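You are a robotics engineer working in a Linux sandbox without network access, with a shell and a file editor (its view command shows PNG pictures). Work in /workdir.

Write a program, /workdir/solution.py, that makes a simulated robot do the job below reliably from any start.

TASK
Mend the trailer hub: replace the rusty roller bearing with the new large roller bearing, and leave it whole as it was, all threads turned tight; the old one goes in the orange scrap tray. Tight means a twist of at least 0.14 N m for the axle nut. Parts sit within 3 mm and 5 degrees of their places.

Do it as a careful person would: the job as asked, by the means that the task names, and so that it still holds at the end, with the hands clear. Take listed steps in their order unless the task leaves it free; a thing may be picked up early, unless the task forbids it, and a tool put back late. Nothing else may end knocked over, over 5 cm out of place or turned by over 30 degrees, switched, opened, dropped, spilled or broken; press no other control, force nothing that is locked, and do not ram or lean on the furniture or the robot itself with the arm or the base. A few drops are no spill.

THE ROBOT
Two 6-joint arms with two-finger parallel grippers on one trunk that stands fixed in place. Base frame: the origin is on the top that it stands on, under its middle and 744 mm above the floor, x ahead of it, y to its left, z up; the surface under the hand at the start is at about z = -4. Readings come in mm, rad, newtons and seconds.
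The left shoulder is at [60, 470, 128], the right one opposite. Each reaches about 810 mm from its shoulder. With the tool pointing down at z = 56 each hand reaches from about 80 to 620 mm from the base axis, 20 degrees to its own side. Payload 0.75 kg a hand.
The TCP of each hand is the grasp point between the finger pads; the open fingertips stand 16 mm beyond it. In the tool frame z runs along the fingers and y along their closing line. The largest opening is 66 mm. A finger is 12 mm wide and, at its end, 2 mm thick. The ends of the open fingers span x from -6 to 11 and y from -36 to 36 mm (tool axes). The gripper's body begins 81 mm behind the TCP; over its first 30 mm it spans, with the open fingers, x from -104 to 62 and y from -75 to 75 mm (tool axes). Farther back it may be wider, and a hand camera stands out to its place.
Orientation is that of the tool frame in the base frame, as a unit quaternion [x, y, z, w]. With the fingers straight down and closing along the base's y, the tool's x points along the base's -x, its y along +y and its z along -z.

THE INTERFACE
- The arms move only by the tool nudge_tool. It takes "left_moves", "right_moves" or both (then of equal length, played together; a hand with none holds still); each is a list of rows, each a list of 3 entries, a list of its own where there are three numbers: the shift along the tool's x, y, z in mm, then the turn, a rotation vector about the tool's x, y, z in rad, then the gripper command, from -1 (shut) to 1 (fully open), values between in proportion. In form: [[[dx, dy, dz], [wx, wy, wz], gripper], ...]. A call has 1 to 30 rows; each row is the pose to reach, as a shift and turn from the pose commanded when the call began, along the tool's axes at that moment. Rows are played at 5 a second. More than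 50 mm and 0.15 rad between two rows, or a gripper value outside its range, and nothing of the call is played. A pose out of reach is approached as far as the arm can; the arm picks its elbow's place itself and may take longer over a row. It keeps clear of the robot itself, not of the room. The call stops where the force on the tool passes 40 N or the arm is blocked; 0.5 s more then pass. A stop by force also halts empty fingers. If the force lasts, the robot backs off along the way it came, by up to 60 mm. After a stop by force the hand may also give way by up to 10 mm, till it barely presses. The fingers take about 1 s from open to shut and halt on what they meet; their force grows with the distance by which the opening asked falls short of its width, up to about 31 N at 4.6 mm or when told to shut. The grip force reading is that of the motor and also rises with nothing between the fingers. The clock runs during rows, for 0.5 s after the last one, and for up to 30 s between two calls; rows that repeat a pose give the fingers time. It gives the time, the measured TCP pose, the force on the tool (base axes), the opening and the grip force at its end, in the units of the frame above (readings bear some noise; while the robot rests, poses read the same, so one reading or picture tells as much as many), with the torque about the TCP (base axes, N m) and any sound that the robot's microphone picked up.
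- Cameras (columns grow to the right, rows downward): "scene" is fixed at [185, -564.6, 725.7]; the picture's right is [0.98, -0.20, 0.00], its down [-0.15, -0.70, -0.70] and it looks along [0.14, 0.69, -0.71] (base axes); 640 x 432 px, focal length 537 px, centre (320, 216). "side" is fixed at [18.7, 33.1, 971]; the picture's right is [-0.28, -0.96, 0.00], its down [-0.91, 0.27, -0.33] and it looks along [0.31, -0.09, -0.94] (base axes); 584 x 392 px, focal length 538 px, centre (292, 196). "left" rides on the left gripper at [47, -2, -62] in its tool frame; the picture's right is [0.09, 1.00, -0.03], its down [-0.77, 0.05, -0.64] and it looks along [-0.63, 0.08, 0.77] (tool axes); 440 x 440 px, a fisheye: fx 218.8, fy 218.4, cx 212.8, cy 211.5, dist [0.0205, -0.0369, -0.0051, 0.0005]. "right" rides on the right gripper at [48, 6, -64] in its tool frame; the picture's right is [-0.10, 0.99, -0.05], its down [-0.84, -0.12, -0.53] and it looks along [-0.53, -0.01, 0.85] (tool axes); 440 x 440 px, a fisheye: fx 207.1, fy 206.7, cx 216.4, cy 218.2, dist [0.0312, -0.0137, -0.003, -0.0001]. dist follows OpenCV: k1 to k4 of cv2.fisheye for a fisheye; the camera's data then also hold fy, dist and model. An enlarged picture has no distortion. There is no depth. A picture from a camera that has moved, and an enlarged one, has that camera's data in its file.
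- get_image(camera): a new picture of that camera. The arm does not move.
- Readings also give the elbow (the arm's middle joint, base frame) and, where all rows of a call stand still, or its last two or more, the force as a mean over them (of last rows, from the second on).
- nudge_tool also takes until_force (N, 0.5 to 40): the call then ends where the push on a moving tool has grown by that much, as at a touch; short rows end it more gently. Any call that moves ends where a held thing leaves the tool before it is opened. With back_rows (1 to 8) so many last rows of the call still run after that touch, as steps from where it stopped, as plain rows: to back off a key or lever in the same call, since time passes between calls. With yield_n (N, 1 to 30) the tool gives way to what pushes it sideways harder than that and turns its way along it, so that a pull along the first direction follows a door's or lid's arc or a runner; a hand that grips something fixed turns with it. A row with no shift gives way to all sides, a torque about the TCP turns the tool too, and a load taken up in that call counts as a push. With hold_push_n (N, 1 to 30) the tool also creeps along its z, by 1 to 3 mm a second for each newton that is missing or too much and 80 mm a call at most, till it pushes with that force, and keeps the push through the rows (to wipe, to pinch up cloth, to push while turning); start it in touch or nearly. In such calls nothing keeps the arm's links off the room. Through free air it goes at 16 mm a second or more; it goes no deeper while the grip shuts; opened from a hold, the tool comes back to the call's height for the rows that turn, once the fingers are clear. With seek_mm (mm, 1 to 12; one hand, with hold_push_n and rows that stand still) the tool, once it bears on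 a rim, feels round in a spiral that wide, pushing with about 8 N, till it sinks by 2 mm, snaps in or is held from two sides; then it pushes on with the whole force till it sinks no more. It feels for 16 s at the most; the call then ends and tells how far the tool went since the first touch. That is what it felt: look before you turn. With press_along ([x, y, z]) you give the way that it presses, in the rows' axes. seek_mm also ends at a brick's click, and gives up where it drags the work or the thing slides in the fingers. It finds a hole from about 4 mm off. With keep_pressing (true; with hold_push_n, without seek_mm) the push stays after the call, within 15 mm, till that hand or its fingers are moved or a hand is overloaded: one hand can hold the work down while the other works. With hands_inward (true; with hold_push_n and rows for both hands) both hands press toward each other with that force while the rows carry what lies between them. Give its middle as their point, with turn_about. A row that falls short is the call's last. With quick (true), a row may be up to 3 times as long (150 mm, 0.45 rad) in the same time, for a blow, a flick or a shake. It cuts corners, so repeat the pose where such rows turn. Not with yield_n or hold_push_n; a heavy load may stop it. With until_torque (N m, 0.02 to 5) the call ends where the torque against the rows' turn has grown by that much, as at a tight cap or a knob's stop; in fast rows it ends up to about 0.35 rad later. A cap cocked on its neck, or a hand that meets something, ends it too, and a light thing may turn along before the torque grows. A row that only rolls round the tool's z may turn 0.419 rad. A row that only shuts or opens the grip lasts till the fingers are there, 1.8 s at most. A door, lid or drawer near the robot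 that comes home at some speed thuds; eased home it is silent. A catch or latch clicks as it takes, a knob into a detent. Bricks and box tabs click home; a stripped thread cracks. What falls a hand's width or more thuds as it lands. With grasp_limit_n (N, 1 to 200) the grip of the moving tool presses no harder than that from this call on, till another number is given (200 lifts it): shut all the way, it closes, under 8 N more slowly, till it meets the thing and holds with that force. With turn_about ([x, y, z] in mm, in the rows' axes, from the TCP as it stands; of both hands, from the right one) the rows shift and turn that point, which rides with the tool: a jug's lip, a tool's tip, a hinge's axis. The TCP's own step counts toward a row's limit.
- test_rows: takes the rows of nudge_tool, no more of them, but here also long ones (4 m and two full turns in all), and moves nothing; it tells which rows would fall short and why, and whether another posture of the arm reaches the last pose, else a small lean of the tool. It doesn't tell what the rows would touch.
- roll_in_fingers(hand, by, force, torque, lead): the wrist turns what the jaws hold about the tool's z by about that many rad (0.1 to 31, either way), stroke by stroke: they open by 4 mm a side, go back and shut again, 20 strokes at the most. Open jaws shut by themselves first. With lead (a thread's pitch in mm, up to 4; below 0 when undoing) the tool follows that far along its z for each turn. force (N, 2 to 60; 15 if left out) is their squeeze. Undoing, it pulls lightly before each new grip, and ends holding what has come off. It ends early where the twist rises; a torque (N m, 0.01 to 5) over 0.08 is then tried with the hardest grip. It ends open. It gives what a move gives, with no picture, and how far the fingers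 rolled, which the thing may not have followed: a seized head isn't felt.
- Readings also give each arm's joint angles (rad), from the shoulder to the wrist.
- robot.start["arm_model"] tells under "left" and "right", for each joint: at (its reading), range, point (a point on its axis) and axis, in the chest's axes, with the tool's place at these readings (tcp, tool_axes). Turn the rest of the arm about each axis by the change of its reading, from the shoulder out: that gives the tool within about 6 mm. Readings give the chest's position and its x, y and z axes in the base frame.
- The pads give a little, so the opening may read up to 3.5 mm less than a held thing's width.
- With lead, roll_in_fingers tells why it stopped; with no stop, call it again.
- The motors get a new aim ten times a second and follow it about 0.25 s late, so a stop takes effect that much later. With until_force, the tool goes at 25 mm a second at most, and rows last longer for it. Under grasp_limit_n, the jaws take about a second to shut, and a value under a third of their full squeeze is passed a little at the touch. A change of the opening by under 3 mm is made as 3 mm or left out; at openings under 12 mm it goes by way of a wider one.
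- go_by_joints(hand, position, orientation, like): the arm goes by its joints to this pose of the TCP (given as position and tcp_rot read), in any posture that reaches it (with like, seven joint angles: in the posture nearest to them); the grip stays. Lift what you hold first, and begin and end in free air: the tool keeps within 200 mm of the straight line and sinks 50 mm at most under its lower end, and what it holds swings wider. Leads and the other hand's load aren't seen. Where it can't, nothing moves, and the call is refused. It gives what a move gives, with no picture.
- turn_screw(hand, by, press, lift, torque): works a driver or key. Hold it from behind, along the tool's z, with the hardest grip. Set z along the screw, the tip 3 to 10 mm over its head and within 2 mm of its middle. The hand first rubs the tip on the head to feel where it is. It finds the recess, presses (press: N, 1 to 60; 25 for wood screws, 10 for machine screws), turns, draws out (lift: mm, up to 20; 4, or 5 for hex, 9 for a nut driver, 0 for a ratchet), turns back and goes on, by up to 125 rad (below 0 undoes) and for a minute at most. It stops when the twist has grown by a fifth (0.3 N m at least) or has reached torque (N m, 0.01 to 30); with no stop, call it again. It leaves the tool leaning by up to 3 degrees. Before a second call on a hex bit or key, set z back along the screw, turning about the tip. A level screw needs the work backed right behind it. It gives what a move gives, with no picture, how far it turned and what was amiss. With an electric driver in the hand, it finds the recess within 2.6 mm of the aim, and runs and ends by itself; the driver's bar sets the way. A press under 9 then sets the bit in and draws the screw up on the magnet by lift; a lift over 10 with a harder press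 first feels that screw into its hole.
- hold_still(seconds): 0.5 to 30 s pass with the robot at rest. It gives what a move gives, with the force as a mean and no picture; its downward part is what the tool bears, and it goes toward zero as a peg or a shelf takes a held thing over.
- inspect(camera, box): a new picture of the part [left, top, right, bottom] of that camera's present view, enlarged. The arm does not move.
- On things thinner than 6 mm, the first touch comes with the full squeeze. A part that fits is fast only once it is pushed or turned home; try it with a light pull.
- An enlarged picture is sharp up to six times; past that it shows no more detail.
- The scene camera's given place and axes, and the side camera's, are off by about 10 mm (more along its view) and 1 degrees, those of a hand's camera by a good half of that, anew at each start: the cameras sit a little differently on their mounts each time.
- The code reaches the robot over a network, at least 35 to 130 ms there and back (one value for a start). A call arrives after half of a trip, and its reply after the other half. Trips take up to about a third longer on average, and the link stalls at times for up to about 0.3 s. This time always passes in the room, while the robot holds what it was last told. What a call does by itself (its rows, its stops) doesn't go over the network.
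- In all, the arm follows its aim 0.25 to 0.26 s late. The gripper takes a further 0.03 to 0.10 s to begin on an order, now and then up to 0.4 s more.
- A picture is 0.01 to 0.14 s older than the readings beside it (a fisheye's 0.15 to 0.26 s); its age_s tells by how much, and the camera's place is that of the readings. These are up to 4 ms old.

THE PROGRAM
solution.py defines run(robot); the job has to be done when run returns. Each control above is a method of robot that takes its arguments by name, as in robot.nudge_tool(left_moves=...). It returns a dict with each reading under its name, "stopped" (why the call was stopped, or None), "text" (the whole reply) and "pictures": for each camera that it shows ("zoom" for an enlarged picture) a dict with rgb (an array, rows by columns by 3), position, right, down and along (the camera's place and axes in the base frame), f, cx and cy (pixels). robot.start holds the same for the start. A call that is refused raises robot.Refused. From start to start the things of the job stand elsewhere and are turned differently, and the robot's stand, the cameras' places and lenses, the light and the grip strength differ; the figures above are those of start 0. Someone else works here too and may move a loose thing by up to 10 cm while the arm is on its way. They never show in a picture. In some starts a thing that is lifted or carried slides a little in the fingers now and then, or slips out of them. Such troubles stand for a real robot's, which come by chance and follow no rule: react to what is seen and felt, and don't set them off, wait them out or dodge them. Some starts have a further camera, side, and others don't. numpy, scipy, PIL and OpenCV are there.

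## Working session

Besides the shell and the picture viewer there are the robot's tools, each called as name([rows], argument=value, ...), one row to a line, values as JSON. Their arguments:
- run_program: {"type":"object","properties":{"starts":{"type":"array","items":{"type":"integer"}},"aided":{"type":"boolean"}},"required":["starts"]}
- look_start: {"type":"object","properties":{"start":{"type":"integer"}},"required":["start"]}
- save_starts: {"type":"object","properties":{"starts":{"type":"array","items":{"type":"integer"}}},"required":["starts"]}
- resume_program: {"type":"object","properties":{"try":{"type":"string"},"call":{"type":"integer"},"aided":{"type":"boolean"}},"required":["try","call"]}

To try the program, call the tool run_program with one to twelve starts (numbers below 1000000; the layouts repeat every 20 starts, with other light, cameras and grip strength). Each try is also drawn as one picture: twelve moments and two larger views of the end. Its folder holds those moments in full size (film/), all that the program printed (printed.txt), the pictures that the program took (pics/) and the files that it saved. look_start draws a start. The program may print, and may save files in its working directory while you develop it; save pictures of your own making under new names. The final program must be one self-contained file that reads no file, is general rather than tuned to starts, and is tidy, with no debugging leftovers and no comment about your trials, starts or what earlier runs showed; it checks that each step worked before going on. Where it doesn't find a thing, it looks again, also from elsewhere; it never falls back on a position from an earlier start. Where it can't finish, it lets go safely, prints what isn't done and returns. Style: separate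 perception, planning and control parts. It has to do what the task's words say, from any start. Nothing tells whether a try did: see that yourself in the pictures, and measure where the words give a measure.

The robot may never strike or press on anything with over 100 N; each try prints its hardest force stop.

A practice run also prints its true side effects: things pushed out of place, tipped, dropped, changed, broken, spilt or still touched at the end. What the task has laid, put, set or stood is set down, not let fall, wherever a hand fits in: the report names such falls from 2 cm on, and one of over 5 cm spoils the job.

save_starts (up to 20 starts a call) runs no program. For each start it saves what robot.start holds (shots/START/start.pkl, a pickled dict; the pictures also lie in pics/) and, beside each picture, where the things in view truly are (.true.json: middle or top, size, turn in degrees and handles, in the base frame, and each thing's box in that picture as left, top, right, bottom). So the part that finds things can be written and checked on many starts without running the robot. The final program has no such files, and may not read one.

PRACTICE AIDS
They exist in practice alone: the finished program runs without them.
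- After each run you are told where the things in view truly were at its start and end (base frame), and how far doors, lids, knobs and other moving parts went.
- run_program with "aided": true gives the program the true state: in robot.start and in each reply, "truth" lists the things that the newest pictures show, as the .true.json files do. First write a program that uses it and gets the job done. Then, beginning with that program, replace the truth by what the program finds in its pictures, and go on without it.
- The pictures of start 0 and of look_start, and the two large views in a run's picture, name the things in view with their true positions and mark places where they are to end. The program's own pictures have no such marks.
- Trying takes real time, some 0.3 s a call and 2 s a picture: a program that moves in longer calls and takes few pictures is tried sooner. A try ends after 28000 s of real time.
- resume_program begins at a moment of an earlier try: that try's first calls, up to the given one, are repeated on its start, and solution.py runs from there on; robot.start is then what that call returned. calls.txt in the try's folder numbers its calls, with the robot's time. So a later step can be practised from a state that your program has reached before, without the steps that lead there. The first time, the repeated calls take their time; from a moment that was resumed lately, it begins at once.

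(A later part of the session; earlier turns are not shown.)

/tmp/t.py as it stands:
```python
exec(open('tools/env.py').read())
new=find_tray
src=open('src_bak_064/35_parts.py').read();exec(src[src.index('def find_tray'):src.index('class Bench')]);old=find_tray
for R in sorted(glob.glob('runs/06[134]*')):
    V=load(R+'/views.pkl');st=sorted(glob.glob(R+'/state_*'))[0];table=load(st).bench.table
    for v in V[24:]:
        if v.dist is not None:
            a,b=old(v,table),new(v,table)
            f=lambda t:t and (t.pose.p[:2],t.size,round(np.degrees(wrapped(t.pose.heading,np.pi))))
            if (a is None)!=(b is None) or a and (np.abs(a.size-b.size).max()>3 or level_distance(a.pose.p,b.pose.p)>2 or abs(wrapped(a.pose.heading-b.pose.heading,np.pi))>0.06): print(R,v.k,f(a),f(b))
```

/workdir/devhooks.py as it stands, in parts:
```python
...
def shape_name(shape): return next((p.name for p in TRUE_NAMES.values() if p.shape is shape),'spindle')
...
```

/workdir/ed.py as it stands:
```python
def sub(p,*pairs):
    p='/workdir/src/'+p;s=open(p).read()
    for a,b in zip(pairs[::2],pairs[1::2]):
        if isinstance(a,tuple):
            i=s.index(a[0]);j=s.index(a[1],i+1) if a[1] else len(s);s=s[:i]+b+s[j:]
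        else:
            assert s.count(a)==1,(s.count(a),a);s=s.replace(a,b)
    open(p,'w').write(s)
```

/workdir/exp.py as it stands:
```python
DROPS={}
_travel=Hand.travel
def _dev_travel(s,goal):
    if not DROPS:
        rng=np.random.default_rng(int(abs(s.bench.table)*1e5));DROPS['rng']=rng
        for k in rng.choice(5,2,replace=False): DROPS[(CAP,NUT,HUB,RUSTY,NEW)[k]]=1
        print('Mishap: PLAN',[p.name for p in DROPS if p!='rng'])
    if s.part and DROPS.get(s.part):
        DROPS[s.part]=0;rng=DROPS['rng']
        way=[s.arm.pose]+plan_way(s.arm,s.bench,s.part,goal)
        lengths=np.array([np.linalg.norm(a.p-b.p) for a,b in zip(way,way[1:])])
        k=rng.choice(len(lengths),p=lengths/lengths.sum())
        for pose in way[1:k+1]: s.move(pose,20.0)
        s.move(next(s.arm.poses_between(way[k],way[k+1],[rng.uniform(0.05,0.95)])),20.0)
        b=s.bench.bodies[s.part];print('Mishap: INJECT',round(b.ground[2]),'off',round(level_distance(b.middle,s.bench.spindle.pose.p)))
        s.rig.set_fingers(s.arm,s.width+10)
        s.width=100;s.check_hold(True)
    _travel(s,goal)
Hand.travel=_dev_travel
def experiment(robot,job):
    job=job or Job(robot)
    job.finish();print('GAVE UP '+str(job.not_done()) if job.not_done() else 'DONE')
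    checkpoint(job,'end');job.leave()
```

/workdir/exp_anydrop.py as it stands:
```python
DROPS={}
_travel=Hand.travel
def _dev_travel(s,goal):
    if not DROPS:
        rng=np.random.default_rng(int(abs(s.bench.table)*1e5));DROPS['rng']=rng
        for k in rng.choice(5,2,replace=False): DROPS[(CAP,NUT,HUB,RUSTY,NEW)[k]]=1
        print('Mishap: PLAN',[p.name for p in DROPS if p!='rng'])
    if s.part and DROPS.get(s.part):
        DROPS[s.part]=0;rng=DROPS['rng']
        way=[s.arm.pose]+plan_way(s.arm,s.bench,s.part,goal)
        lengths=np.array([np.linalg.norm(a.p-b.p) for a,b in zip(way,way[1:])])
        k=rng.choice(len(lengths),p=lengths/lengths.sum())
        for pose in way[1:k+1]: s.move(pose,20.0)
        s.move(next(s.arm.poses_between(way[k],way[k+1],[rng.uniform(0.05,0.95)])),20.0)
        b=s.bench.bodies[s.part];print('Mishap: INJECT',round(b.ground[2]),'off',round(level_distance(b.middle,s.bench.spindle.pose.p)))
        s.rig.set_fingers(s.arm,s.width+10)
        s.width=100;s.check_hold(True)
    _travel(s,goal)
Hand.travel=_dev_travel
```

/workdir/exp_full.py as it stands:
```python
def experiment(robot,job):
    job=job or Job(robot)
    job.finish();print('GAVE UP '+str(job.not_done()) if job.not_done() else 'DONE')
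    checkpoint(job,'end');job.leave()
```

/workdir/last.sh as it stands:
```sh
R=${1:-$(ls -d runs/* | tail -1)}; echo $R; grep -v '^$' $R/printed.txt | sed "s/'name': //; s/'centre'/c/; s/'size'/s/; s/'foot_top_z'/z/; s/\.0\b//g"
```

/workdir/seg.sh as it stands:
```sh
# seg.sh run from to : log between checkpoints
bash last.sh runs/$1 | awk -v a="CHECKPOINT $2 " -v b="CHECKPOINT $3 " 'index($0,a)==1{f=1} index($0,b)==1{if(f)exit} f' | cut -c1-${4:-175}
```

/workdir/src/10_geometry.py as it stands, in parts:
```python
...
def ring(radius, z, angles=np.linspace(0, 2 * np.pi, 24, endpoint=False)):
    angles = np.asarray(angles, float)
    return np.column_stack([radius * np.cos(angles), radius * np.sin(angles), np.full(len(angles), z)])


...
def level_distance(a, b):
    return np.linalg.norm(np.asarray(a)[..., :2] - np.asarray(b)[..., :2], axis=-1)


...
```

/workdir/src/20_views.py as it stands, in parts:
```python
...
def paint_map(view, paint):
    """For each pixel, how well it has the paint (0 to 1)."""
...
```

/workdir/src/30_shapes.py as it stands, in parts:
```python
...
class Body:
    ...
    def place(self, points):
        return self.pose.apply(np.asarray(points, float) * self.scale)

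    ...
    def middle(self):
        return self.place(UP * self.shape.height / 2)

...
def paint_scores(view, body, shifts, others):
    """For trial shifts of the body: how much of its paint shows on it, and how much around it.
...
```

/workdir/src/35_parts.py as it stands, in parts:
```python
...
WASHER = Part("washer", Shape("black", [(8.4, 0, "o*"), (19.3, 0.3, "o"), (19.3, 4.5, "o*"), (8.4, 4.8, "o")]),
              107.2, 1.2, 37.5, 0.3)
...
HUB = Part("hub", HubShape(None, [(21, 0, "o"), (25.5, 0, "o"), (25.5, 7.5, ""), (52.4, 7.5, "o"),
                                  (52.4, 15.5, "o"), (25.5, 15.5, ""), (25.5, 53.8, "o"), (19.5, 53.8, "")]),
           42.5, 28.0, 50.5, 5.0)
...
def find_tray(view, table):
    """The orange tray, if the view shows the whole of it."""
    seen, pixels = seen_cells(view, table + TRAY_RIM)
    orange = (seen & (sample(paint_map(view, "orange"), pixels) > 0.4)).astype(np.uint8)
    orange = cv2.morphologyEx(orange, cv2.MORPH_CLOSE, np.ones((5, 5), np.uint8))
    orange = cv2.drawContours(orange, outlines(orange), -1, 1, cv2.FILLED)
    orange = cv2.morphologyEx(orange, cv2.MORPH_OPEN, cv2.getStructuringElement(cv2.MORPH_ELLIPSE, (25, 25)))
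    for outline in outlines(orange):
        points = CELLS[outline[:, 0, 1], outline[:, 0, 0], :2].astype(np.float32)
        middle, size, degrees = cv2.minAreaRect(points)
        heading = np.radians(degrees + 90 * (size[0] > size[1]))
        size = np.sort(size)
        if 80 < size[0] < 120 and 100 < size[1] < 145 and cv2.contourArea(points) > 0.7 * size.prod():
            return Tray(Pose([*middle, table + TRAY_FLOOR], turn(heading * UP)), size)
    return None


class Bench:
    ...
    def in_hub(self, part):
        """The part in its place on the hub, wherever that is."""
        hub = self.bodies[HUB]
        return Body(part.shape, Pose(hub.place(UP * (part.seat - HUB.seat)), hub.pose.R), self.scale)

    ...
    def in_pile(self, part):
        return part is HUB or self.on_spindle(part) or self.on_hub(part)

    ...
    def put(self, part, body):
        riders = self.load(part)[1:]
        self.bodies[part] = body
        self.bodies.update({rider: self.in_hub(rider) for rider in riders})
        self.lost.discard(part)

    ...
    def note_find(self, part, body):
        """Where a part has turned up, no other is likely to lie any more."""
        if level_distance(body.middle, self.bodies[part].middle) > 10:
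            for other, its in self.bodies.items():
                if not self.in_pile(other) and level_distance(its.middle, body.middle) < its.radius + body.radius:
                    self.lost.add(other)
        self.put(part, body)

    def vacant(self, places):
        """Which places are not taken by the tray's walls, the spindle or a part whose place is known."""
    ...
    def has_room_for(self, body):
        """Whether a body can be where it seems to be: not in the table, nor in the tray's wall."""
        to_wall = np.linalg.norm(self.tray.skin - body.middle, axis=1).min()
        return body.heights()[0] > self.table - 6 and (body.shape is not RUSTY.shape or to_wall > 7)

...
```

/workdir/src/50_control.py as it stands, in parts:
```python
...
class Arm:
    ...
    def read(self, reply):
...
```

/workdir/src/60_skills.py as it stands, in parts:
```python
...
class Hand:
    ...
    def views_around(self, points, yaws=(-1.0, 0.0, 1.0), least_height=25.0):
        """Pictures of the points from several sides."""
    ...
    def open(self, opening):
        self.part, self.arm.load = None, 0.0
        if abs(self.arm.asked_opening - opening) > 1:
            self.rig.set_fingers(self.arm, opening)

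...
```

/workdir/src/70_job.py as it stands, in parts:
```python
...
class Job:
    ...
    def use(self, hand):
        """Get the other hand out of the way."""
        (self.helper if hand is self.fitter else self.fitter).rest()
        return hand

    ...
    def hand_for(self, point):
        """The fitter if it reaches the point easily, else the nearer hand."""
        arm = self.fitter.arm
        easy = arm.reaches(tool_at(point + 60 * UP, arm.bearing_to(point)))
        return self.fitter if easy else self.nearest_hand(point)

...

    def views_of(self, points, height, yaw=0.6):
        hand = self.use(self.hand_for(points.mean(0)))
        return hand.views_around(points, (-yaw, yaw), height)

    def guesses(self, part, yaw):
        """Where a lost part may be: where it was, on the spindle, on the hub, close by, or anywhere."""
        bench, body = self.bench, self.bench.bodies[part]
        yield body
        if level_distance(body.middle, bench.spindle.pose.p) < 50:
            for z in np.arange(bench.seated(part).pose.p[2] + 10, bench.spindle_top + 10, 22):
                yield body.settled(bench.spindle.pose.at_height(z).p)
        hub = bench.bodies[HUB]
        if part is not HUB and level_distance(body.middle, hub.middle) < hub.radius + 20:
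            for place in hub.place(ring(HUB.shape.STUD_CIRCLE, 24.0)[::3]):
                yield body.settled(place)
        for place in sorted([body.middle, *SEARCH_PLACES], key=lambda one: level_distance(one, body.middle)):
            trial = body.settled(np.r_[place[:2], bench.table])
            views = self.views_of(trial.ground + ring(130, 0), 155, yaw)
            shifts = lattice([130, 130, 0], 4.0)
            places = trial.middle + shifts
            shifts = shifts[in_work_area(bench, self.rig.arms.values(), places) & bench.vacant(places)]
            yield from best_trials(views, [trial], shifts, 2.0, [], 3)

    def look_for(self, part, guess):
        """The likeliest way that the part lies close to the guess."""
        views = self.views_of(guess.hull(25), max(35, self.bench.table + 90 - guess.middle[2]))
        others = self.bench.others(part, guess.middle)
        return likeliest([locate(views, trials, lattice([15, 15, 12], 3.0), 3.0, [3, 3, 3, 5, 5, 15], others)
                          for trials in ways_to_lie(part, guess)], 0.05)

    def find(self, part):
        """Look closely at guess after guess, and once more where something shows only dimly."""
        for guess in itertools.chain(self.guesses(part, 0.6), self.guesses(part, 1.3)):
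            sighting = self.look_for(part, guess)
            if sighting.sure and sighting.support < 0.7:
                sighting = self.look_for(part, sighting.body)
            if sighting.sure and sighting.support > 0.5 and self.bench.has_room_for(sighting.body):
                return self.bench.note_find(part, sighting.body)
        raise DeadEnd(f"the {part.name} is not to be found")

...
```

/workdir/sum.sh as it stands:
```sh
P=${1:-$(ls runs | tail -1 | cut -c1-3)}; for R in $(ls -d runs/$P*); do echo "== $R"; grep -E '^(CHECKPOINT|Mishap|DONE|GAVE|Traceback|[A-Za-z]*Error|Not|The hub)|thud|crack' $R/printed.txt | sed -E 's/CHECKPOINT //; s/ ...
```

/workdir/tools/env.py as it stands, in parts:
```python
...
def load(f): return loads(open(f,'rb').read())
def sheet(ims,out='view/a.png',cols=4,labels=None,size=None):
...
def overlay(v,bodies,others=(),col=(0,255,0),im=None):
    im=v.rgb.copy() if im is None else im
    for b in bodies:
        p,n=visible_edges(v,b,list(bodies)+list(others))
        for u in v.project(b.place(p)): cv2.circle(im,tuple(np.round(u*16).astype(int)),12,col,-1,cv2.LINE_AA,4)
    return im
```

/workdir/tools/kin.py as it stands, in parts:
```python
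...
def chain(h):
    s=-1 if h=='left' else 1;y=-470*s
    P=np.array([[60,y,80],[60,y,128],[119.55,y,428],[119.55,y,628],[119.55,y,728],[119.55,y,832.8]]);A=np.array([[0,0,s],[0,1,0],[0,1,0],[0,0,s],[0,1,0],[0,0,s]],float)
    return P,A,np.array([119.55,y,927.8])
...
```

```bash
cd /workdir && cat > /tmp/e.py <<'E'
from ed import sub
sub('35_parts.py',
('            for other, its in self.bodies.items():','        self.put(part, body)\n\n    def vacant'),
'''            self.lost.update(other for other, its in self.bodies.items() if not self.in_pile(other)
                             and level_distance(its.middle, body.middle) < its.radius + body.radius)
''','(25, 25)','(21, 21)')
E
PYTHONPATH=. python3 /tmp/e.py; python3 /tmp/t.py | cut -c1-200; cat exp_anydrop.py exp_full.py > exp.py; python3 build.py exp.py
```

```text
runs/064_start144 78 (array([387.5, 220. ]), array([100., 140.]), 0) (array([386.2, 232.5]), array([ 92.5, 115. ]), 0)
runs/064_start144 126 (array([386.2, 221.2]), array([ 97.5, 137.5]), 0) (array([385. , 232.5]), array([ 95., 115.]), 0)
runs/064_start144 128 (array([386.2, 221.2]), array([ 97.5, 137.5]), 0) (array([386.2, 232.5]), array([ 92.5, 115. ]), 0)
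runs/064_start144 129 (array([386.2, 221.2]), array([ 97.5, 137.5]), 0) (array([385. , 232.5]), array([ 95., 115.]), 0)
runs/064_start144 130 (array([386.2, 221.2]), array([ 97.5, 137.5]), 0) (array([386., 233.]), array([ 94.9, 114.8]), -3)
runs/064_start144 131 (array([386.2, 221.2]), array([ 97.5, 137.5]), 0) (array([386., 233.]), array([ 94.8, 114.8]), -3)
runs/064_start144 132 (array([386.2, 221.2]), array([ 97.5, 137.5]), 0) (array([386.2, 232.5]), array([ 92.5, 115. ]), 0)
runs/064_start144 133 (array([386.2, 221.2]), array([ 97.5, 137.5]), 0) (array([386.1, 232.8]), array([ 94.9, 114.5]), -2)
108486 bytes
```

run_program(starts=[140,141,144,148,149,160,161,162], aided=true)

```text
start 140: the program ran to its end; ended at 1915 s after 1042 calls; force stops 0; side effects: none; picture: runs/065_start140/film.png
truly, at the start (base frame, mm): large roller bearing middle [280.0, -205.0, 4.0], turned 168.0 degrees; trailer hub middle [348.0, -7.0, 67.0], turned -84.0 degrees; dust cap middle [348.0, -7.0, 114.0], turned -84.0 degrees; scrap top [368.0, 259.0, 0.0], turned -74.0 degrees; orange scrap tray middle [368.0, 259.0, 10.0], turned -74.0 degrees; trailer hub leaflet middle [585.0, 35.0, 127.0], turned -82.0 degrees; orange blade fuse middle [319.0, -362.0, 19.0], turned -135.0 degrees; green blade fuse middle [349.0, -392.0, 19.0], turned -135.0 degrees; green blade fuse middle [278.0, -404.0, 19.0], turned -135.0 degrees; yellow blade fuse middle [308.0, -434.0, 19.0], turned -135.0 degrees; orange blade fuse middle [379.0, -421.0, 19.0], turned -135.0 degrees; fuse stand middle [343.0, -428.0, 5.0], turned -135.0 degrees
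truly, at the end (base frame, mm): large roller bearing middle [348.0, -7.0, 43.0], turned -167.0 degrees; trailer hub middle [348.0, -8.0, 67.0], turned -85.0 degrees; dust cap middle [348.0, -7.0, 114.0], turned -26.0 degrees; rusty roller bearing middle [366.0, 260.0, 8.0], turned -122.0 degrees; scrap top [368.0, 259.0, 0.0], turned -74.0 degrees; green blade fuse middle [278.0, -404.0, 19.0], turned -135.0 degrees; orange blade fuse middle [319.0, -362.0, 19.0], turned -135.0 degrees; yellow blade fuse middle [308.0, -434.0, 19.0], turned -135.0 degrees; green blade fuse middle [349.0, -392.0, 19.0], turned -135.0 degrees; red blade fuse middle [338.0, -463.0, 19.0], turned -135.0 degrees; orange blade fuse middle [379.0, -421.0, 19.0], turned -135.0 degrees; fuse stand middle [343.0, -428.0, 5.0], turned -135.0 degrees; yellow blade fuse middle [367.0, -493.0, 19.0], turned -135.0 degrees; blue blade fuse middle [409.0, -451.0, 19.0], turned -135.0 degrees; orange scrap tray middle [368.0, 259.0, 10.0], turned -74.0 degrees

start 141: the program ran to its end; ended at 1203 s after 697 calls; force stops 0; side effects: none; picture: runs/065_start141/film.png
truly, at the start (base frame, mm): large roller bearing middle [334.0, -152.0, 4.0], turned 0.0 degrees; trailer hub middle [372.0, 106.0, 66.0], turned -97.0 degrees; dust cap middle [372.0, 106.0, 111.0], turned -97.0 degrees; scrap top [409.0, 323.0, 0.0], turned -84.0 degrees; orange scrap tray middle [409.0, 323.0, 10.0], turned -84.0 degrees; orange blade fuse middle [199.0, -275.0, 21.0], turned -110.0 degrees; green blade fuse middle [241.0, -290.0, 21.0], turned -110.0 degrees; orange blade fuse middle [283.0, -305.0, 21.0], turned -110.0 degrees; blue blade fuse middle [325.0, -320.0, 21.0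], turned -110.0 degrees; fuse stand middle [251.0, -327.0, 6.0], turned -110.0 degrees; trailer hub leaflet middle [591.0, 67.0, 125.0], turned -96.0 degrees; green blade fuse middle [178.0, -334.0, 21.0], turned -110.0 degrees; yellow blade fuse middle [220.0, -349.0, 21.0], turned -110.0 degrees; red blade fuse middle [262.0, -364.0, 21.0], turned -110.0 degrees; yellow blade fuse middle [304.0, -379.0, 21.0], turned -110.0 degrees
truly, at the end (base frame, mm): large roller bearing middle [372.0, 106.0, 42.0], turned 20.0 degrees; trailer hub middle [372.0, 106.0, 66.0], turned -97.0 degrees; small roller bearing middle [372.0, 106.0, 94.0], turned -102.0 degrees; axle washer middle [396.0, 71.0, 67.0], turned 98.0 degrees; axle nut middle [183.0, 87.0, 2.0], turned 109.0 degrees; dust cap middle [284.0, 224.0, 13.0], turned -40.0 degrees; rusty roller bearing middle [409.0, 324.0, 8.0], turned -70.0 degrees; scrap top [409.0, 323.0, 0.0], turned -84.0 degrees; red blade fuse middle [262.0, -364.0, 21.0], turned -110.0 degrees; yellow blade fuse middle [220.0, -349.0, 21.0], turned -110.0 degrees; yellow blade fuse middle [304.0, -379.0, 21.0], turned -110.0 degrees; orange blade fuse middle [283.0, -305.0, 21.0], turned -110.0 degrees; green blade fuse middle [241.0, -290.0, 21.0], turned -110.0 degrees; green blade fuse middle [178.0, -334.0, 21.0], turned -110.0 degrees; blue blade fuse middle [325.0, -320.0, 21.0], turned -110.0 degrees; fuse stand middle [251.0, -327.0, 6.0], turned -110.0 degrees

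start 144: the program ran to its end; ended at 1168 s after 718 calls; force stops 0; side effects: none; picture: runs/065_start144/film.png
truly, at the start (base frame, mm): large roller bearing middle [408.0, -186.0, 8.0], turned 11.0 degrees; trailer hub middle [332.0, 28.0, 68.0], turned -91.0 degrees; dust cap middle [332.0, 28.0, 113.0], turned -91.0 degrees; scrap top [380.0, 231.0, 4.0], turned -91.0 degrees; orange scrap tray middle [380.0, 231.0, 15.0], turned -91.0 degrees; trailer hub leaflet middle [550.0, -51.0, 130.0], turned -89.0 degrees; orange blade fuse middle [252.0, -303.0, 26.0], turned -107.0 degrees; green blade fuse middle [296.0, -317.0, 26.0], turned -107.0 degrees; orange blade fuse middle [340.0, -330.0, 26.0], turned -107.0 degrees; blue blade fuse middle [385.0, -344.0, 26.0], turned -107.0 degrees; fuse stand middle [309.0, -355.0, 10.0], turned -107.0 degrees; green blade fuse middle [233.0, -366.0, 26.0], turned -107.0 degrees; yellow blade fuse middle [277.0, -379.0, 26.0], turned -107.0 degrees; red blade fuse middle [321.0, -393.0, 26.0], turned -107.0 degrees; yellow blade fuse middle [366.0, -406.0, 26.0], turned -107.0 degrees
truly, at the end (base frame, mm): large roller bearing middle [332.0, 28.0, 45.0], turned -26.0 degrees; trailer hub middle [331.0, 28.0, 68.0], turned -90.0 degrees; dust cap middle [332.0, 28.0, 113.0], turned -91.0 degrees; rusty roller bearing middle [381.0, 231.0, 12.0], turned -57.0 degrees; scrap top [380.0, 231.0, 4.0], turned -91.0 degrees; green blade fuse middle [233.0, -366.0, 26.0], turned -107.0 degrees; yellow blade fuse middle [277.0, -379.0, 26.0], turned -107.0 degrees; orange blade fuse middle [252.0, -303.0, 26.0], turned -107.0 degrees; green blade fuse middle [296.0, -317.0, 26.0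], turned -107.0 degrees; red blade fuse middle [321.0, -393.0, 26.0], turned -107.0 degrees; orange blade fuse middle [340.0, -330.0, 26.0], turned -107.0 degrees; fuse stand middle [309.0, -355.0, 10.0], turned -107.0 degrees; yellow blade fuse middle [366.0, -406.0, 26.0], turned -107.0 degrees; blue blade fuse middle [385.0, -344.0, 26.0], turned -107.0 degrees; orange scrap tray middle [380.0, 231.0, 15.0], turned -91.0 degrees; fuse block leaflet middle [550.0, -592.0, 130.0], turned -81.0 degrees

start 148: the program ran to its end; ended at 1237 s after 694 calls; force stops 0; side effects: none; picture: runs/065_start148/film.png
truly, at the start (base frame, mm): large roller bearing middle [224.0, -212.0, 7.0], turned 179.0 degrees; trailer hub middle [293.0, -76.0, 68.0], turned -89.0 degrees; dust cap middle [293.0, -76.0, 113.0], turned -89.0 degrees; scrap top [295.0, 209.0, 3.0], turned -79.0 degrees; trailer hub leaflet middle [520.0, 11.0, 128.0], turned -88.0 degrees; orange scrap tray middle [295.0, 209.0, 13.0], turned -79.0 degrees; green blade fuse middle [318.0, -515.0, 23.0], turned -86.0 degrees; orange blade fuse middle [360.0, -512.0, 23.0], turned -86.0 degrees; orange blade fuse middle [275.0, -518.0, 23.0], turned -86.0 degrees; blue blade fuse middle [403.0, -509.0, 23.0], turned -86.0 degrees
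truly, at the end (base frame, mm):

start 149: the program ran to its end; ended at 1348 s after 781 calls; force stops 0; side effects: none; picture: runs/065_start149/film.png
truly, at the start (base frame, mm): large roller bearing middle [278.0, -151.0, 5.0], turned 171.0 degrees; trailer hub middle [333.0, 20.0, 66.0], turned -90.0 degrees; dust cap middle [333.0, 20.0, 112.0], turned -90.0 degrees; scrap top [297.0, 215.0, 1.0], turned -112.0 degrees; orange scrap tray middle [297.0, 215.0, 12.0], turned -112.0 degrees; trailer hub leaflet middle [535.0, -73.0, 128.0], turned -87.0 degrees; blue blade fuse middle [313.0, -364.0, 21.0], turned -70.0 degrees; orange blade fuse middle [273.0, -379.0, 21.0], turned -70.0 degrees; green blade fuse middle [233.0, -394.0, 21.0], turned -70.0 degrees; orange blade fuse middle [192.0, -409.0, 21.0], turned -70.0 degrees; yellow blade fuse middle [334.0, -420.0, 21.0], turned -70.0 degrees; fuse stand middle [263.0, -415.0, 6.0], turned -70.0 degrees
truly, at the end (base frame, mm): large roller bearing middle [333.0, 20.0, 43.0], turned -130.0 degrees; trailer hub middle [333.0, 20.0, 66.0], turned -90.0 degrees; dust cap middle [333.0, 20.0, 112.0], turned 90.0 degrees; rusty roller bearing middle [297.0, 216.0, 9.0], turned -67.0 degrees; scrap top [297.0, 215.0, 1.0], turned -112.0 degrees; orange blade fuse middle [273.0, -379.0, 21.0], turned -70.0 degrees; green blade fuse middle [233.0, -394.0, 21.0], turned -70.0 degrees; blue blade fuse middle [313.0, -364.0, 21.0], turned -70.0 degrees; orange blade fuse middle [192.0, -409.0, 21.0], turned -70.0 degrees; red blade fuse middle [294.0, -435.0, 21.0], turned -70.0 degrees; yellow blade fuse middle [254.0, -451.0, 21.0], turned -70.0 degrees; yellow blade fuse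 middle [334.0, -420.0, 21.0], turned -70.0 degrees; green blade fuse middle [213.0, -466.0, 21.0], turned -70.0 degrees; fuse stand middle [263.0, -415.0, 6.0], turned -70.0 degrees; orange scrap tray middle [297.0, 215.0, 12.0], turned -112.0 degrees; trailer hub leaflet middle [535.0, -73.0, 128.0], turned -87.0 degrees

start 160: the program ran to its end; ended at 1385 s after 789 calls; force stops 0; side effects: none; picture: runs/065_start160/film.png
truly, at the start (base frame, mm): large roller bearing middle [280.0, -205.0, 4.0], turned 168.0 degrees; trailer hub middle [348.0, -7.0, 67.0], turned -84.0 degrees; dust cap middle [348.0, -7.0, 114.0], turned -84.0 degrees; scrap top [368.0, 259.0, 0.0], turned -74.0 degrees; orange scrap tray middle [368.0, 259.0, 10.0], turned -74.0 degrees; orange blade fuse middle [319.0, -362.0, 19.0], turned -135.0 degrees; green blade fuse middle [349.0, -392.0, 19.0], turned -135.0 degrees; green blade fuse middle [278.0, -404.0, 19.0], turned -135.0 degrees; trailer hub leaflet middle [585.0, 35.0, 127.0], turned -82.0 degrees; orange blade fuse middle [379.0, -421.0, 19.0], turned -135.0 degrees; yellow blade fuse middle [308.0, -434.0, 19.0], turned -135.0 degrees; fuse stand middle [343.0, -428.0, 5.0], turned -135.0 degrees; blue blade fuse middle [409.0, -451.0, 19.0], turned -135.0 degrees; red blade fuse middle [338.0, -463.0, 19.0], turned -135.0 degrees; yellow blade fuse middle [367.0, -493.0, 19.0], turned -135.0 degrees
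truly, at the end (base frame, mm): large roller bearing middle [347.0, -7.0, 43.0], turned -150.0 degrees; trailer hub middle [347.0, -8.0, 67.0], turned -85.0 degrees; dust cap middle [348.0, -7.0, 114.0], turned -84.0 degrees; rusty roller bearing middle [367.0, 259.0, 8.0], turned -122.0 degrees; scrap top [368.0, 259.0, 0.0], turned -74.0 degrees; green blade fuse middle [278.0, -404.0, 19.0], turned -135.0 degrees; orange blade fuse middle [319.0, -362.0, 19.0], turned -135.0 degrees; yellow blade fuse middle [308.0, -434.0, 19.0], turned -135.0 degrees; green blade fuse middle [349.0, -392.0, 19.0], turned -135.0 degrees; red blade fuse middle [338.0, -463.0, 19.0], turned -135.0 degrees; orange blade fuse middle [379.0, -421.0, 19.0], turned -135.0 degrees; fuse stand middle [343.0, -428.0, 5.0], turned -135.0 degrees; yellow blade fuse middle [367.0, -493.0, 19.0], turned -135.0 degrees; blue blade fuse middle [409.0, -451.0, 19.0], turned -135.0 degrees; orange scrap tray middle [368.0, 259.0, 10.0], turned -74.0 degrees

start 161: the program ran to its end; ended at 986 s after 579 calls; force stops 0; side effects: none; picture: runs/065_start161/film.png
truly, at the start (base frame, mm): large roller bearing middle [334.0, -152.0, 4.0], turned 0.0 degrees; trailer hub middle [372.0, 106.0, 66.0], turned -97.0 degrees; dust cap middle [372.0, 106.0, 111.0], turned -97.0 degrees; scrap top [409.0, 323.0, 0.0], turned -84.0 degrees; orange scrap tray middle [409.0, 323.0, 10.0], turned -84.0 degrees; yellow blade fuse middle [304.0, -379.0, 21.0], turned -110.0 degrees; red blade fuse middle [262.0, -364.0, 21.0], turned -110.0 degrees; yellow blade fuse middle [220.0, -349.0, 21.0], turned -110.0 degrees; blue blade fuse middle [325.0, -320.0, 21.0], turned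 -110.0 degrees; fuse block leaflet middle [499.0, -601.0, 125.0], turned -106.0 degrees; orange blade fuse middle [283.0, -305.0, 21.0], turned -110.0 degrees; green blade fuse middle [178.0, -334.0, 21.0], turned -110.0 degrees; fuse stand middle [251.0, -327.0, 6.0], turned -110.0 degrees; green blade fuse middle [241.0, -290.0, 21.0], turned -110.0 degrees; orange blade fuse middle [199.0, -275.0, 21.0], turned -110.0 degrees; trailer hub leaflet middle [591.0, 67.0, 125.0], turned -96.0 degrees
truly, at the end (base frame, mm): large roller bearing middle [372.0, 106.0, 42.0], turned 84.0 degrees; trailer hub middle [371.0, 107.0, 66.0], turned -97.0 degrees; dust cap middle [372.0, 106.0, 111.0], turned -34.0 degrees; rusty roller bearing middle [408.0, 323.0, 8.0], turned -70.0 degrees; scrap top [409.0, 323.0, 0.0], turned -84.0 degrees; red blade fuse middle [262.0, -364.0, 21.0], turned -110.0 degrees; yellow blade fuse middle [220.0, -349.0, 21.0], turned -110.0 degrees; yellow blade fuse middle [304.0, -379.0, 21.0], turned -110.0 degrees; orange blade fuse middle [283.0, -305.0, 21.0], turned -110.0 degrees; green blade fuse middle [241.0, -290.0, 21.0], turned -110.0 degrees; green blade fuse middle [178.0, -334.0, 21.0], turned -110.0 degrees; blue blade fuse middle [325.0, -320.0, 21.0], turned -110.0 degrees; fuse stand middle [251.0, -327.0, 6.0], turned -110.0 degrees; orange blade fuse middle [199.0, -275.0, 21.0], turned -110.0 degrees; orange scrap tray middle [409.0, 323.0, 10.0], turned -84.0 degrees; fuse block leaflet middle [499.0, -601.0, 125.0], turned -106.0 degrees

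start 162: the program ran to its end; ended at 1342 s after 791 calls; force stops 0; side effects: none; picture: runs/065_start162/film.png
truly, at the start (base frame, mm): large roller bearing middle [308.0, -179.0, 6.0], turned -121.0 degrees; trailer hub middle [326.0, -60.0, 67.0], turned -85.0 degrees; dust cap middle [326.0, -60.0, 111.0], turned -85.0 degrees; scrap top [371.0, 103.0, 2.0], turned -116.0 degrees; orange scrap tray middle [371.0, 103.0, 13.0], turned -116.0 degrees; trailer hub leaflet middle [575.0, -111.0, 123.0], turned -83.0 degrees; blue blade fuse middle [351.0, -463.0, 25.0], turned -68.0 degrees; orange blade fuse middle [307.0, -480.0, 25.0], turned -68.0 degrees
truly, at the end (base frame, mm): large roller bearing middle [326.0, -60.0, 44.0], turned -91.0 degrees; trailer hub middle [326.0, -60.0, 67.0], turned -175.0 degrees; dust cap middle [326.0, -60.0, 111.0], turned -81.0 degrees; rusty roller bearing middle [371.0, 101.0, 10.0], turned -45.0 degrees; scrap top [371.0, 103.0, 2.0], turned -116.0 degrees; orange blade fuse middle [307.0, -480.0, 25.0], turned -68.0 degrees; green blade fuse middle [263.0, -498.0, 25.0], turned -68.0 degrees; blue blade fuse middle [351.0, -463.0, 25.0], turned -68.0 degrees; orange blade fuse middle [219.0, -515.0, 25.0], turned -68.0 degrees; fuse stand middle [297.0, -520.0, 9.0], turned -68.0 degrees; red blade fuse middle [331.0, -542.0, 25.0], turned -68.0 degrees; yellow blade fuse middle [287.0, -560.0, 25.0], turned -68.0 degrees; yellow blade fuse middle [376.0, -525.0, 25.0], turned -68.0 degrees; green blade fuse middle [243.0, -577.0, 25.0], turned -68.0 degrees; orange scrap tray middle [371.0, 103.0, 13.0], turned -116.0 degrees; trailer hub leaflet middle [575.0, -111.0, 123.0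], turned -83.0 degrees
```

```bash
cd /workdir && bash sum.sh 065; grep -h GAINS runs/065*/printed.txt | awk 'NR%2==0'; grep -n "TRUTH.*washer" runs/065_start141/printed.txt | cut -c1-200
```

```text
== runs/065_start140
77 find new;!PLAN ['cap', 'rusty'];84 - cap;!INJECT 131 off 66;!cap slipped;118 find cap;302 - nut;!nut slipped;380 find nut;389 - nut;437 - hub;468 - rusty;!INJECT 142 off 175;[492]thud;!rusty slipped;494 find rusty;521 scrap rusty;!rusty slipped;538 find rusty;551 scrap rusty;587 + new;679 + hub;748 + nut;916 turn_up cap;944 find cap;950 turn_up cap;978 find cap;985 + cap;1036 check_tray rusty;DONE;1041 end;
== runs/065_start141
77 find new;!PLAN ['hub', 'nut'];85 - cap;126 - nut;!INJECT 136 off 77;[190]thud;!nut slipped;192 find nut;211 - hub;!INJECT 45 off 216;!hub slipped;230 find hub;244 - rusty;277 + new;363 + hub;!washer gone;366 find washer;372 - washer;!washer slipped;385 find washer;634 + hub;696 turn_up washer;!right hand cannot get at the washer.;697 turn_up washer;!right hand cannot get at the washer.;697 turn_up washer;!right hand cannot get at the washer.;697 turn_up washer;!right hand cannot get at the washer.;697 turn_up washer;!right hand cannot get at the washer.;697 turn_up washer;!right hand cannot get at the washer.;697 turn_up washer;!right hand cannot get at the washer.;GAVE UP ['the washer is not fitted', 'the nut is not fitted', 'the dust cap is not fitted';697 end;
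== runs/065_start144
77 find new;!PLAN ['rusty', 'new bearing'];85 - cap;134 - nut;237 - hub;274 - rusty;!INJECT 82 off 208;!rusty slipped;300 find rusty;313 scrap rusty;343 + new;!INJECT 49 off 121;!new slipped;361 find new;368 + new;447 + hub;523 + nut;662 + cap;713 check_tray rusty;DONE;717 end;
== runs/065_start148
77 find new;!PLAN ['rusty', 'new bearing'];83 - cap;151 - nut;252 - hub;282 - rusty;!INJECT 115 off 147;[302]thud;!rusty slipped;304 find rusty;325 scrap rusty;361 + new;!INJECT 52 off 149;!new slipped;377 find new;384 + new;423 + hub;473 + nut;641 + cap;688 check_tray rusty;DONE;693 end;
== runs/065_start149
77 find new;!PLAN ['cap', 'new'];85 - cap;!INJECT 132 off 202;[113]thud;!cap slipped;115 find cap;133 - nut;268 - hub;297 - rusty;332 + new;!INJECT 47 off 152;!new slipped;358 find new;377 + new;470 + hub;529 + nut;659 turn_up cap;688 find cap;696 turn_up cap;716 find cap;723 + cap;776 check_tray rusty;DONE;780 end;
== runs/065_start160
77 find new;!PLAN ['hub', 'nut'];84 - cap;119 - nut;!INJECT 137 off 102;[221]thud;!nut slipped;223 find nut;230 - hub;!INJECT 80 off 181;!hub slipped;251 find hub;257 - rusty;331 + new;388 + hub;!washer gone;391 find washer;461 + hub;525 + washer;567 + nut;738 + cap;783 check_tray rusty;DONE;788 end;
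== runs/065_start161
77 find new;!PLAN ['cap', 'axle nut'];85 - cap;!INJECT 139 off 119;[119]thud;!cap slipped;121 find cap;139 - nut;!INJECT 137 off 143;[203]thud;!nut slipped;205 find nut;212 - hub;241 - rusty;274 + new;366 + hub;422 + nut;524 + cap;574 check_tray rusty;DONE;578 end;
== runs/065_start162
77 find new;!PLAN ['new', 'cap'];84 - cap;!INJECT 52 off 210;!cap slipped;124 find cap;143 - nut;252 - hub;!hub slipped;271 find hub;279 - hub;311 - rusty;380 + new;!new slipped;399 find new;408 + new;!INJECT 135 off 74;[426]thud;!new slipped;428 find new;447 + new;!new gone;450 find new;468 + new;531 + hub;590 + nut;738 + cap;785 check_tray rusty;DONE;790 end;
GAINS [ 96.  102.5 101.7] [ 98.2 102.9  98.9] [115.9  99.4  86.8]
GAINS [ 95.5  97.8 107.1] [ 97.7  97.9 104.6] [ 98.6  97.3 104.2]
GAINS [100.2  97.8 101.9] [104.   98.3  97.9] [104.   97.2  99. ]
GAINS [ 98.5  99.6 101.9] [101. 100.  99.] [ 97.7  99.7 102.7]
GAINS [ 97.3  98.7 104.1] [100.1  99.2 100.7] [100.7  99.  100.4]
GAINS [106.   97.1  97.2] [108.6  97.4  94.6] [105.8  96.6  97.9]
GAINS [ 98.6  99.6 101.8] [102.6  99.9  97.6] [101.   98.5 100.6]
GAINS [102.8  97.4  99.9] [105.2  97.6  97.4] [101.5  97.3 101.3]
72:   TRUTH washer [373,106] z[103,108] y-94 t0 | nut [372,106] z[111,122] y93 t0
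172:   TRUTH hub [180,190] z[-4,50] y-97 t0 | small [181,190] z[43,60] y-98 t0 | washer [191,187] z[60,65] y-86 t0
318:   TRUTH washer [193,187] z[60,65] y-87 t0
500:   TRUTH hub [372,107] z[136,190] y-97 t1 | small [373,107] z[183,200] y-97 t1 | washer [384,104] z[200,205] y-86 t1
530:   TRUTH hub [372,106] z[39,92] y-97 t0 | small [372,106] z[86,103] y-102 t0 | washer [396,71] z[48,87] y98 t139
```

```bash
cd /workdir && bash seg.sh 065_start141 372 634 150 | grep -v "nu[0-9]* tip" | awk 'NR<22 || !/UNSURE/'; bash seg.sh 065_start141 372 385 150 | grep "nu[0-9]* tip"
```

```text
CHECKPOINT 372 take_off washer
   SEE#45 washer c=[193.7 186.4] z=60.1 h=38 t=0.4 d=[0.  0.4 0.5] sup=0.92 paint=0.99  0.2s
   SEE#46 washer c=[193.1 186.9] z=60.6 h=38 t=0.2 d=[-0.6  0.5  0.5] sup=0.89 paint=1.00  0.1s
     lag 0.1 None
Mishap: the washer slipped out of the fingers.
CHECKPOINT 385 find washer
  [388] 682 l go0 tip=[157.7 205.1  88.8] ax=[ 0.2 -0.7] y=0.68 F=[ 1 -2  0] Tz=0.01 w=65.9 
   TRUTH washer [193,187] z[60,65] y-87 t0
   SEE#47 washer c=[193.9 185.5] z=-4.3 h=38 t=0 d=[0. 0. 0.] sup=0.00 paint=0.44 UNSURE 0.6s
   SEE#48 washer c=[193.5 185.9] z=-3.8 h=90 t=90.7 d=[-0.4  0.5  0.5] sup=0.04 paint=0.46 UNSURE 1.1s
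   SEE#49 washer c=[220.2 222.7] z=14.2 h=17 t=56.2 d=[5.3 8.3 9.9] sup=0.32 paint=0.33 UNSURE 2.4s
   SEE#50 washer c=[205.5 198.5] z=20 h=60 t=91.4 d=[ -9.4 -15.9   1. ] sup=0.24 paint=0.56 UNSURE 1.7s
   SEE#51 washer c=[182.8 242.1] z=-7.2 h=55 t=53.3 d=[ -5.   12.2 -11.9] sup=0.33 paint=0.75 UNSURE 1.7s
   SEE#52 washer c=[172.8 244.5] z=6.9 h=86 t=89.8 d=[-15.1  14.5 -12. ] sup=0.17 paint=0.60 UNSURE 1.7s
   SEE#53 washer c=[142.2 227.2] z=-3.5 h=34 t=55.2 d=[-15.5   5.5  -7.8] sup=0.24 paint=0.76 UNSURE 1.7s
   SEE#54 washer c=[171.7 222.5] z=31.9 h=60 t=88.4 d=[14.   0.7 13. ] sup=0.22 paint=0.78 UNSURE 1.6s
   SEE#55 washer c=[127.1 198.1] z=-7.2 h=22 t=58.1 d=[-15.2   3.5 -11.1] sup=0.17 paint=0.65 UNSURE 1.7s
   SEE#56 washer c=[157.2 198.2] z=9.6 h=-12 t=87.7 d=[15.   3.5 -9.3] sup=0.25 paint=0.93 UNSURE 1.6s
   SEE#57 washer c=[145.3 163.6] z=-6 h=42 t=58.6 d=[-5.2 -1.  -9.9] sup=0.23 paint=0.28 UNSURE 1.6s
   SEE#58 washer c=[156.4 180.6] z=6.9 h=-12 t=89.5 d=[  6.   16.  -12.2] sup=0.09 paint=0.50 UNSURE 2.6s
   SEE#59 washer c=[167.1 146.2] z=-6.8 h=44 t=59.2 d=[-10.4  -2.9 -10.8] sup=0.24 paint=0.33 UNSURE 1.5s
   SEE#85 washer c=[526.5 257.6] z=-32.8 h=17 t=58.8 d=[ 12.5  -8.4 -13.3] sup=0.43 paint=0.35  1.7s
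   SEE#105 washer c=[490.8 -49.2] z=-9.9 h=-15 t=91.4 d=[-3.2 12.8 -5.5] sup=0.46 paint=0.53  1.7s
   SEE#107 washer c=[493.2 -39.6] z=-11.9 h=-15 t=90.6 d=[ 2.4  9.6 -2.1] sup=0.48 paint=0.62  1.5s
   SEE#108 washer c=[490.5 -50.8] z=-10 h=-18 t=92.1 d=[-0.3 -1.6 -0.1] sup=0.50 paint=0.46  0.2s
  [373] 663 l nu4 tip=[193.1 186.1 105.1] ax=[ 0.  -0.2] y=0.79 F=[-2  4 -2] Tz=0.03 w=65.9 
  [376] 666 l nu3 tip=[193.6 185.8  79. ] ax=[ 0.  -0.1] y=0.80 F=[ 1 -2  2] Tz=-0.03 w=65.9 
  [377] 666 l nu1 tip=[193.3 186.4  75.5] ax=[-0.1  0. ] y=0.80 F=[ 1 -1  2] Tz=0.06 w=65.9 
  [380] 669 l nu2 tip=[193.3 186.4  74.6] ax=[-0.1  0.1] y=0.79 F=[ 0 -1  2] Tz=0.04 w=55.1 
  [381] 671 l nu5 tip=[193.1 186.8  62. ] ax=[-0.2  0.3] y=0.80 F=[ 1 -1  3] Tz=0.01 w=55.1 
  [382] 672 l nu2 tip=[193.5 186.9  60.6] ax=[-0.1  0.1] y=0.80 F=[0 1 5] Tz=0.01 w=37.4 
  [383] 675 l nu10 tip=[194.2 185.3  95.1] ax=[ 0.  -0.2] y=0.80 F=[0 0 1] Tz=-0.04 w=0 {'stopped': 'the held thing left the tool'}
  [385] 678 l nu2 tip=[194.2 185.3  95.1] ax=[ 0.  -0.2] y=0.80 F=[1 0 0] Tz=0.01 w=55.1 
```

```bash
cd /workdir && cat > /tmp/e.py <<'E'
from ed import sub
sub('70_job.py',
('    def views_of(self, points','        """Where a lost part'),
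'''    def views_of(self, points, height, yaws):
        return self.use(self.hand_for(points.mean(0))).views_around(points, yaws, height)

    def guesses(self, part, yaw):
''',
'''            for place in hub.place(ring(HUB.shape.STUD_CIRCLE, 24.0)[::3]):
''','''            for place in [bench.in_hub(WASHER).ground, *hub.place(ring(HUB.shape.STUD_CIRCLE, 24.0)[::3])]:
''',
'ring(130, 0), 155, yaw)','ring(130, 0), 155, (-yaw, yaw))',
'def look_for(self, part, guess):','def look_for(self, part, guess, yaws):',
'90 - guess.middle[2]))','90 - guess.middle[2]), yaws)',
('        """Look closely at guess after guess','                return self.bench.note_find'),
'''        """Look closely at guess after guess, and from more sides where something shows only dimly."""
        for guess in itertools.chain(self.guesses(part, 0.6), self.guesses(part, 1.3)):
            sighting = self.look_for(part, guess, (-0.6, 0.6))
            if sighting.sure and sighting.support < 0.7:
                sighting = self.look_for(part, sighting.body, (-1.2, -0.4, 0.4, 1.2))
            if sighting.sure and sighting.support > 0.47 and self.bench.has_room_for(sighting.body):
''')
E
PYTHONPATH=. python3 /tmp/e.py
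cat > /tmp/p.py <<'E'
exec(open('tools/env.py').read())
np.set_printoptions(precision=2)
out=collections.defaultdict(list)
for R in sorted(glob.glob('runs/06[345]*')):
    V=load(R+'/views.pkl');F=load(R+'/fits.pkl')
    base=1 if '065_' in R else np.array([0.972,0.996,1.032])
    fitter=load(sorted(glob.glob(R+'/state_*'))[0]).fitter.arm.hand
    for ks,bs,s in F:
        b=bs[0]
        if len(bs)==1 and s>0.7 and b.shape.paint:
            v=V[ks[0]]
            if v.dist is not None or (v.name!=fitter and '065_' not in R): continue
            g=v.gains.copy();row=[]
            for w in (-0.06,-0.03,0,0.03,0.06,0.09):
                v.gains=g*base*np.array([1+w,1,1-w]);paint_map.cache_clear()
                on,ar=paint_scores(v,b,np.zeros((1,3)),[]);row.append((on[0],ar[0]))
            v.gains=g;out[shape_name(b.shape)].append(row)
for k,a in out.items():
    a=np.array(a);print(k,len(a),'min',a[...,0].min(0),'p5',np.percentile(a[...,0],5,axis=0),'around p80',np.percentile(a[...,1],80,axis=0))
E
python3 /tmp/p.py
```

```text
dust cap 263 min [0.65 0.76 0.74 0.71 0.67 0.64] p5 [0.8  0.83 0.82 0.8  0.77 0.74] around p80 [0.06 0.07 0.09 0.1  0.1  0.11]
new bearing 140 min [0.02 0.05 0.12 0.22 0.29 0.31] p5 [0.12 0.23 0.38 0.59 0.66 0.67] around p80 [0.   0.   0.   0.   0.   0.01]
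axle nut 465 min [0.27 0.4  0.58 0.56 0.53 0.49] p5 [0.59 0.7  0.77 0.81 0.81 0.76] around p80 [0. 0. 0. 0. 0. 0.]
washer 134 min [0.   0.41 0.86 0.87 0.86 0.86] p5 [0.07 0.56 0.91 0.93 0.93 0.93] around p80 [0.33 0.34 0.35 0.34 0.36 0.4 ]
rusty bearing 140 min [0. 0. 0. 0. 0. 0.] p5 [0.53 0.59 0.64 0.7  0.76 0.78] around p80 [0.67 0.67 0.69 0.72 0.75 0.75]
small bearing 14 min [0.67 0.71 0.72 0.72 0.7  0.67] p5 [0.67 0.72 0.75 0.75 0.72 0.68] around p80 [0. 0. 0. 0. 0. 0.]
```

```bash
cd /workdir && cat > /tmp/p2.py <<'E'
exec(open('tools/env.py').read())
rows=[]
for R in sorted(glob.glob('runs/06[1345]*')):
    V=load(R+'/views.pkl');F=load(R+'/fits.pkl')
    base=1 if '065_' in R else np.array([0.972,0.996,1.032]);best={}
    for i,(ks,bs,s) in enumerate(F):
        b=bs[0]
        if len(bs)==1 and s>0.7 and b.shape.paint:
            v=V[ks[0]]
            if v.dist is not None: continue
            g=v.gains.copy();v.gains=g*base*np.array([1.045,1,0.955]);paint_map.cache_clear()
            on=paint_scores(v,b,np.zeros((1,3)),[])[0][0];n=shape_name(b.shape)
            if on<best.get(n,(0.62,))[0]: best[n]=(on,f'{R[5:8]}_{R[14:]} #{i} {n[:5]} {on:.2f}',np.clip(overlay(v,[b])*v.gains,0,255).astype(np.uint8))
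            v.gains=g
    rows+=best.values()
rows.sort(key=lambda r:r[0]);rows=rows[:10]
sheet([r[2] for r in rows],cols=5,size=300,labels=[r[1] for r in rows])
E
python3 /tmp/p2.py
```

```text
(no output)
```

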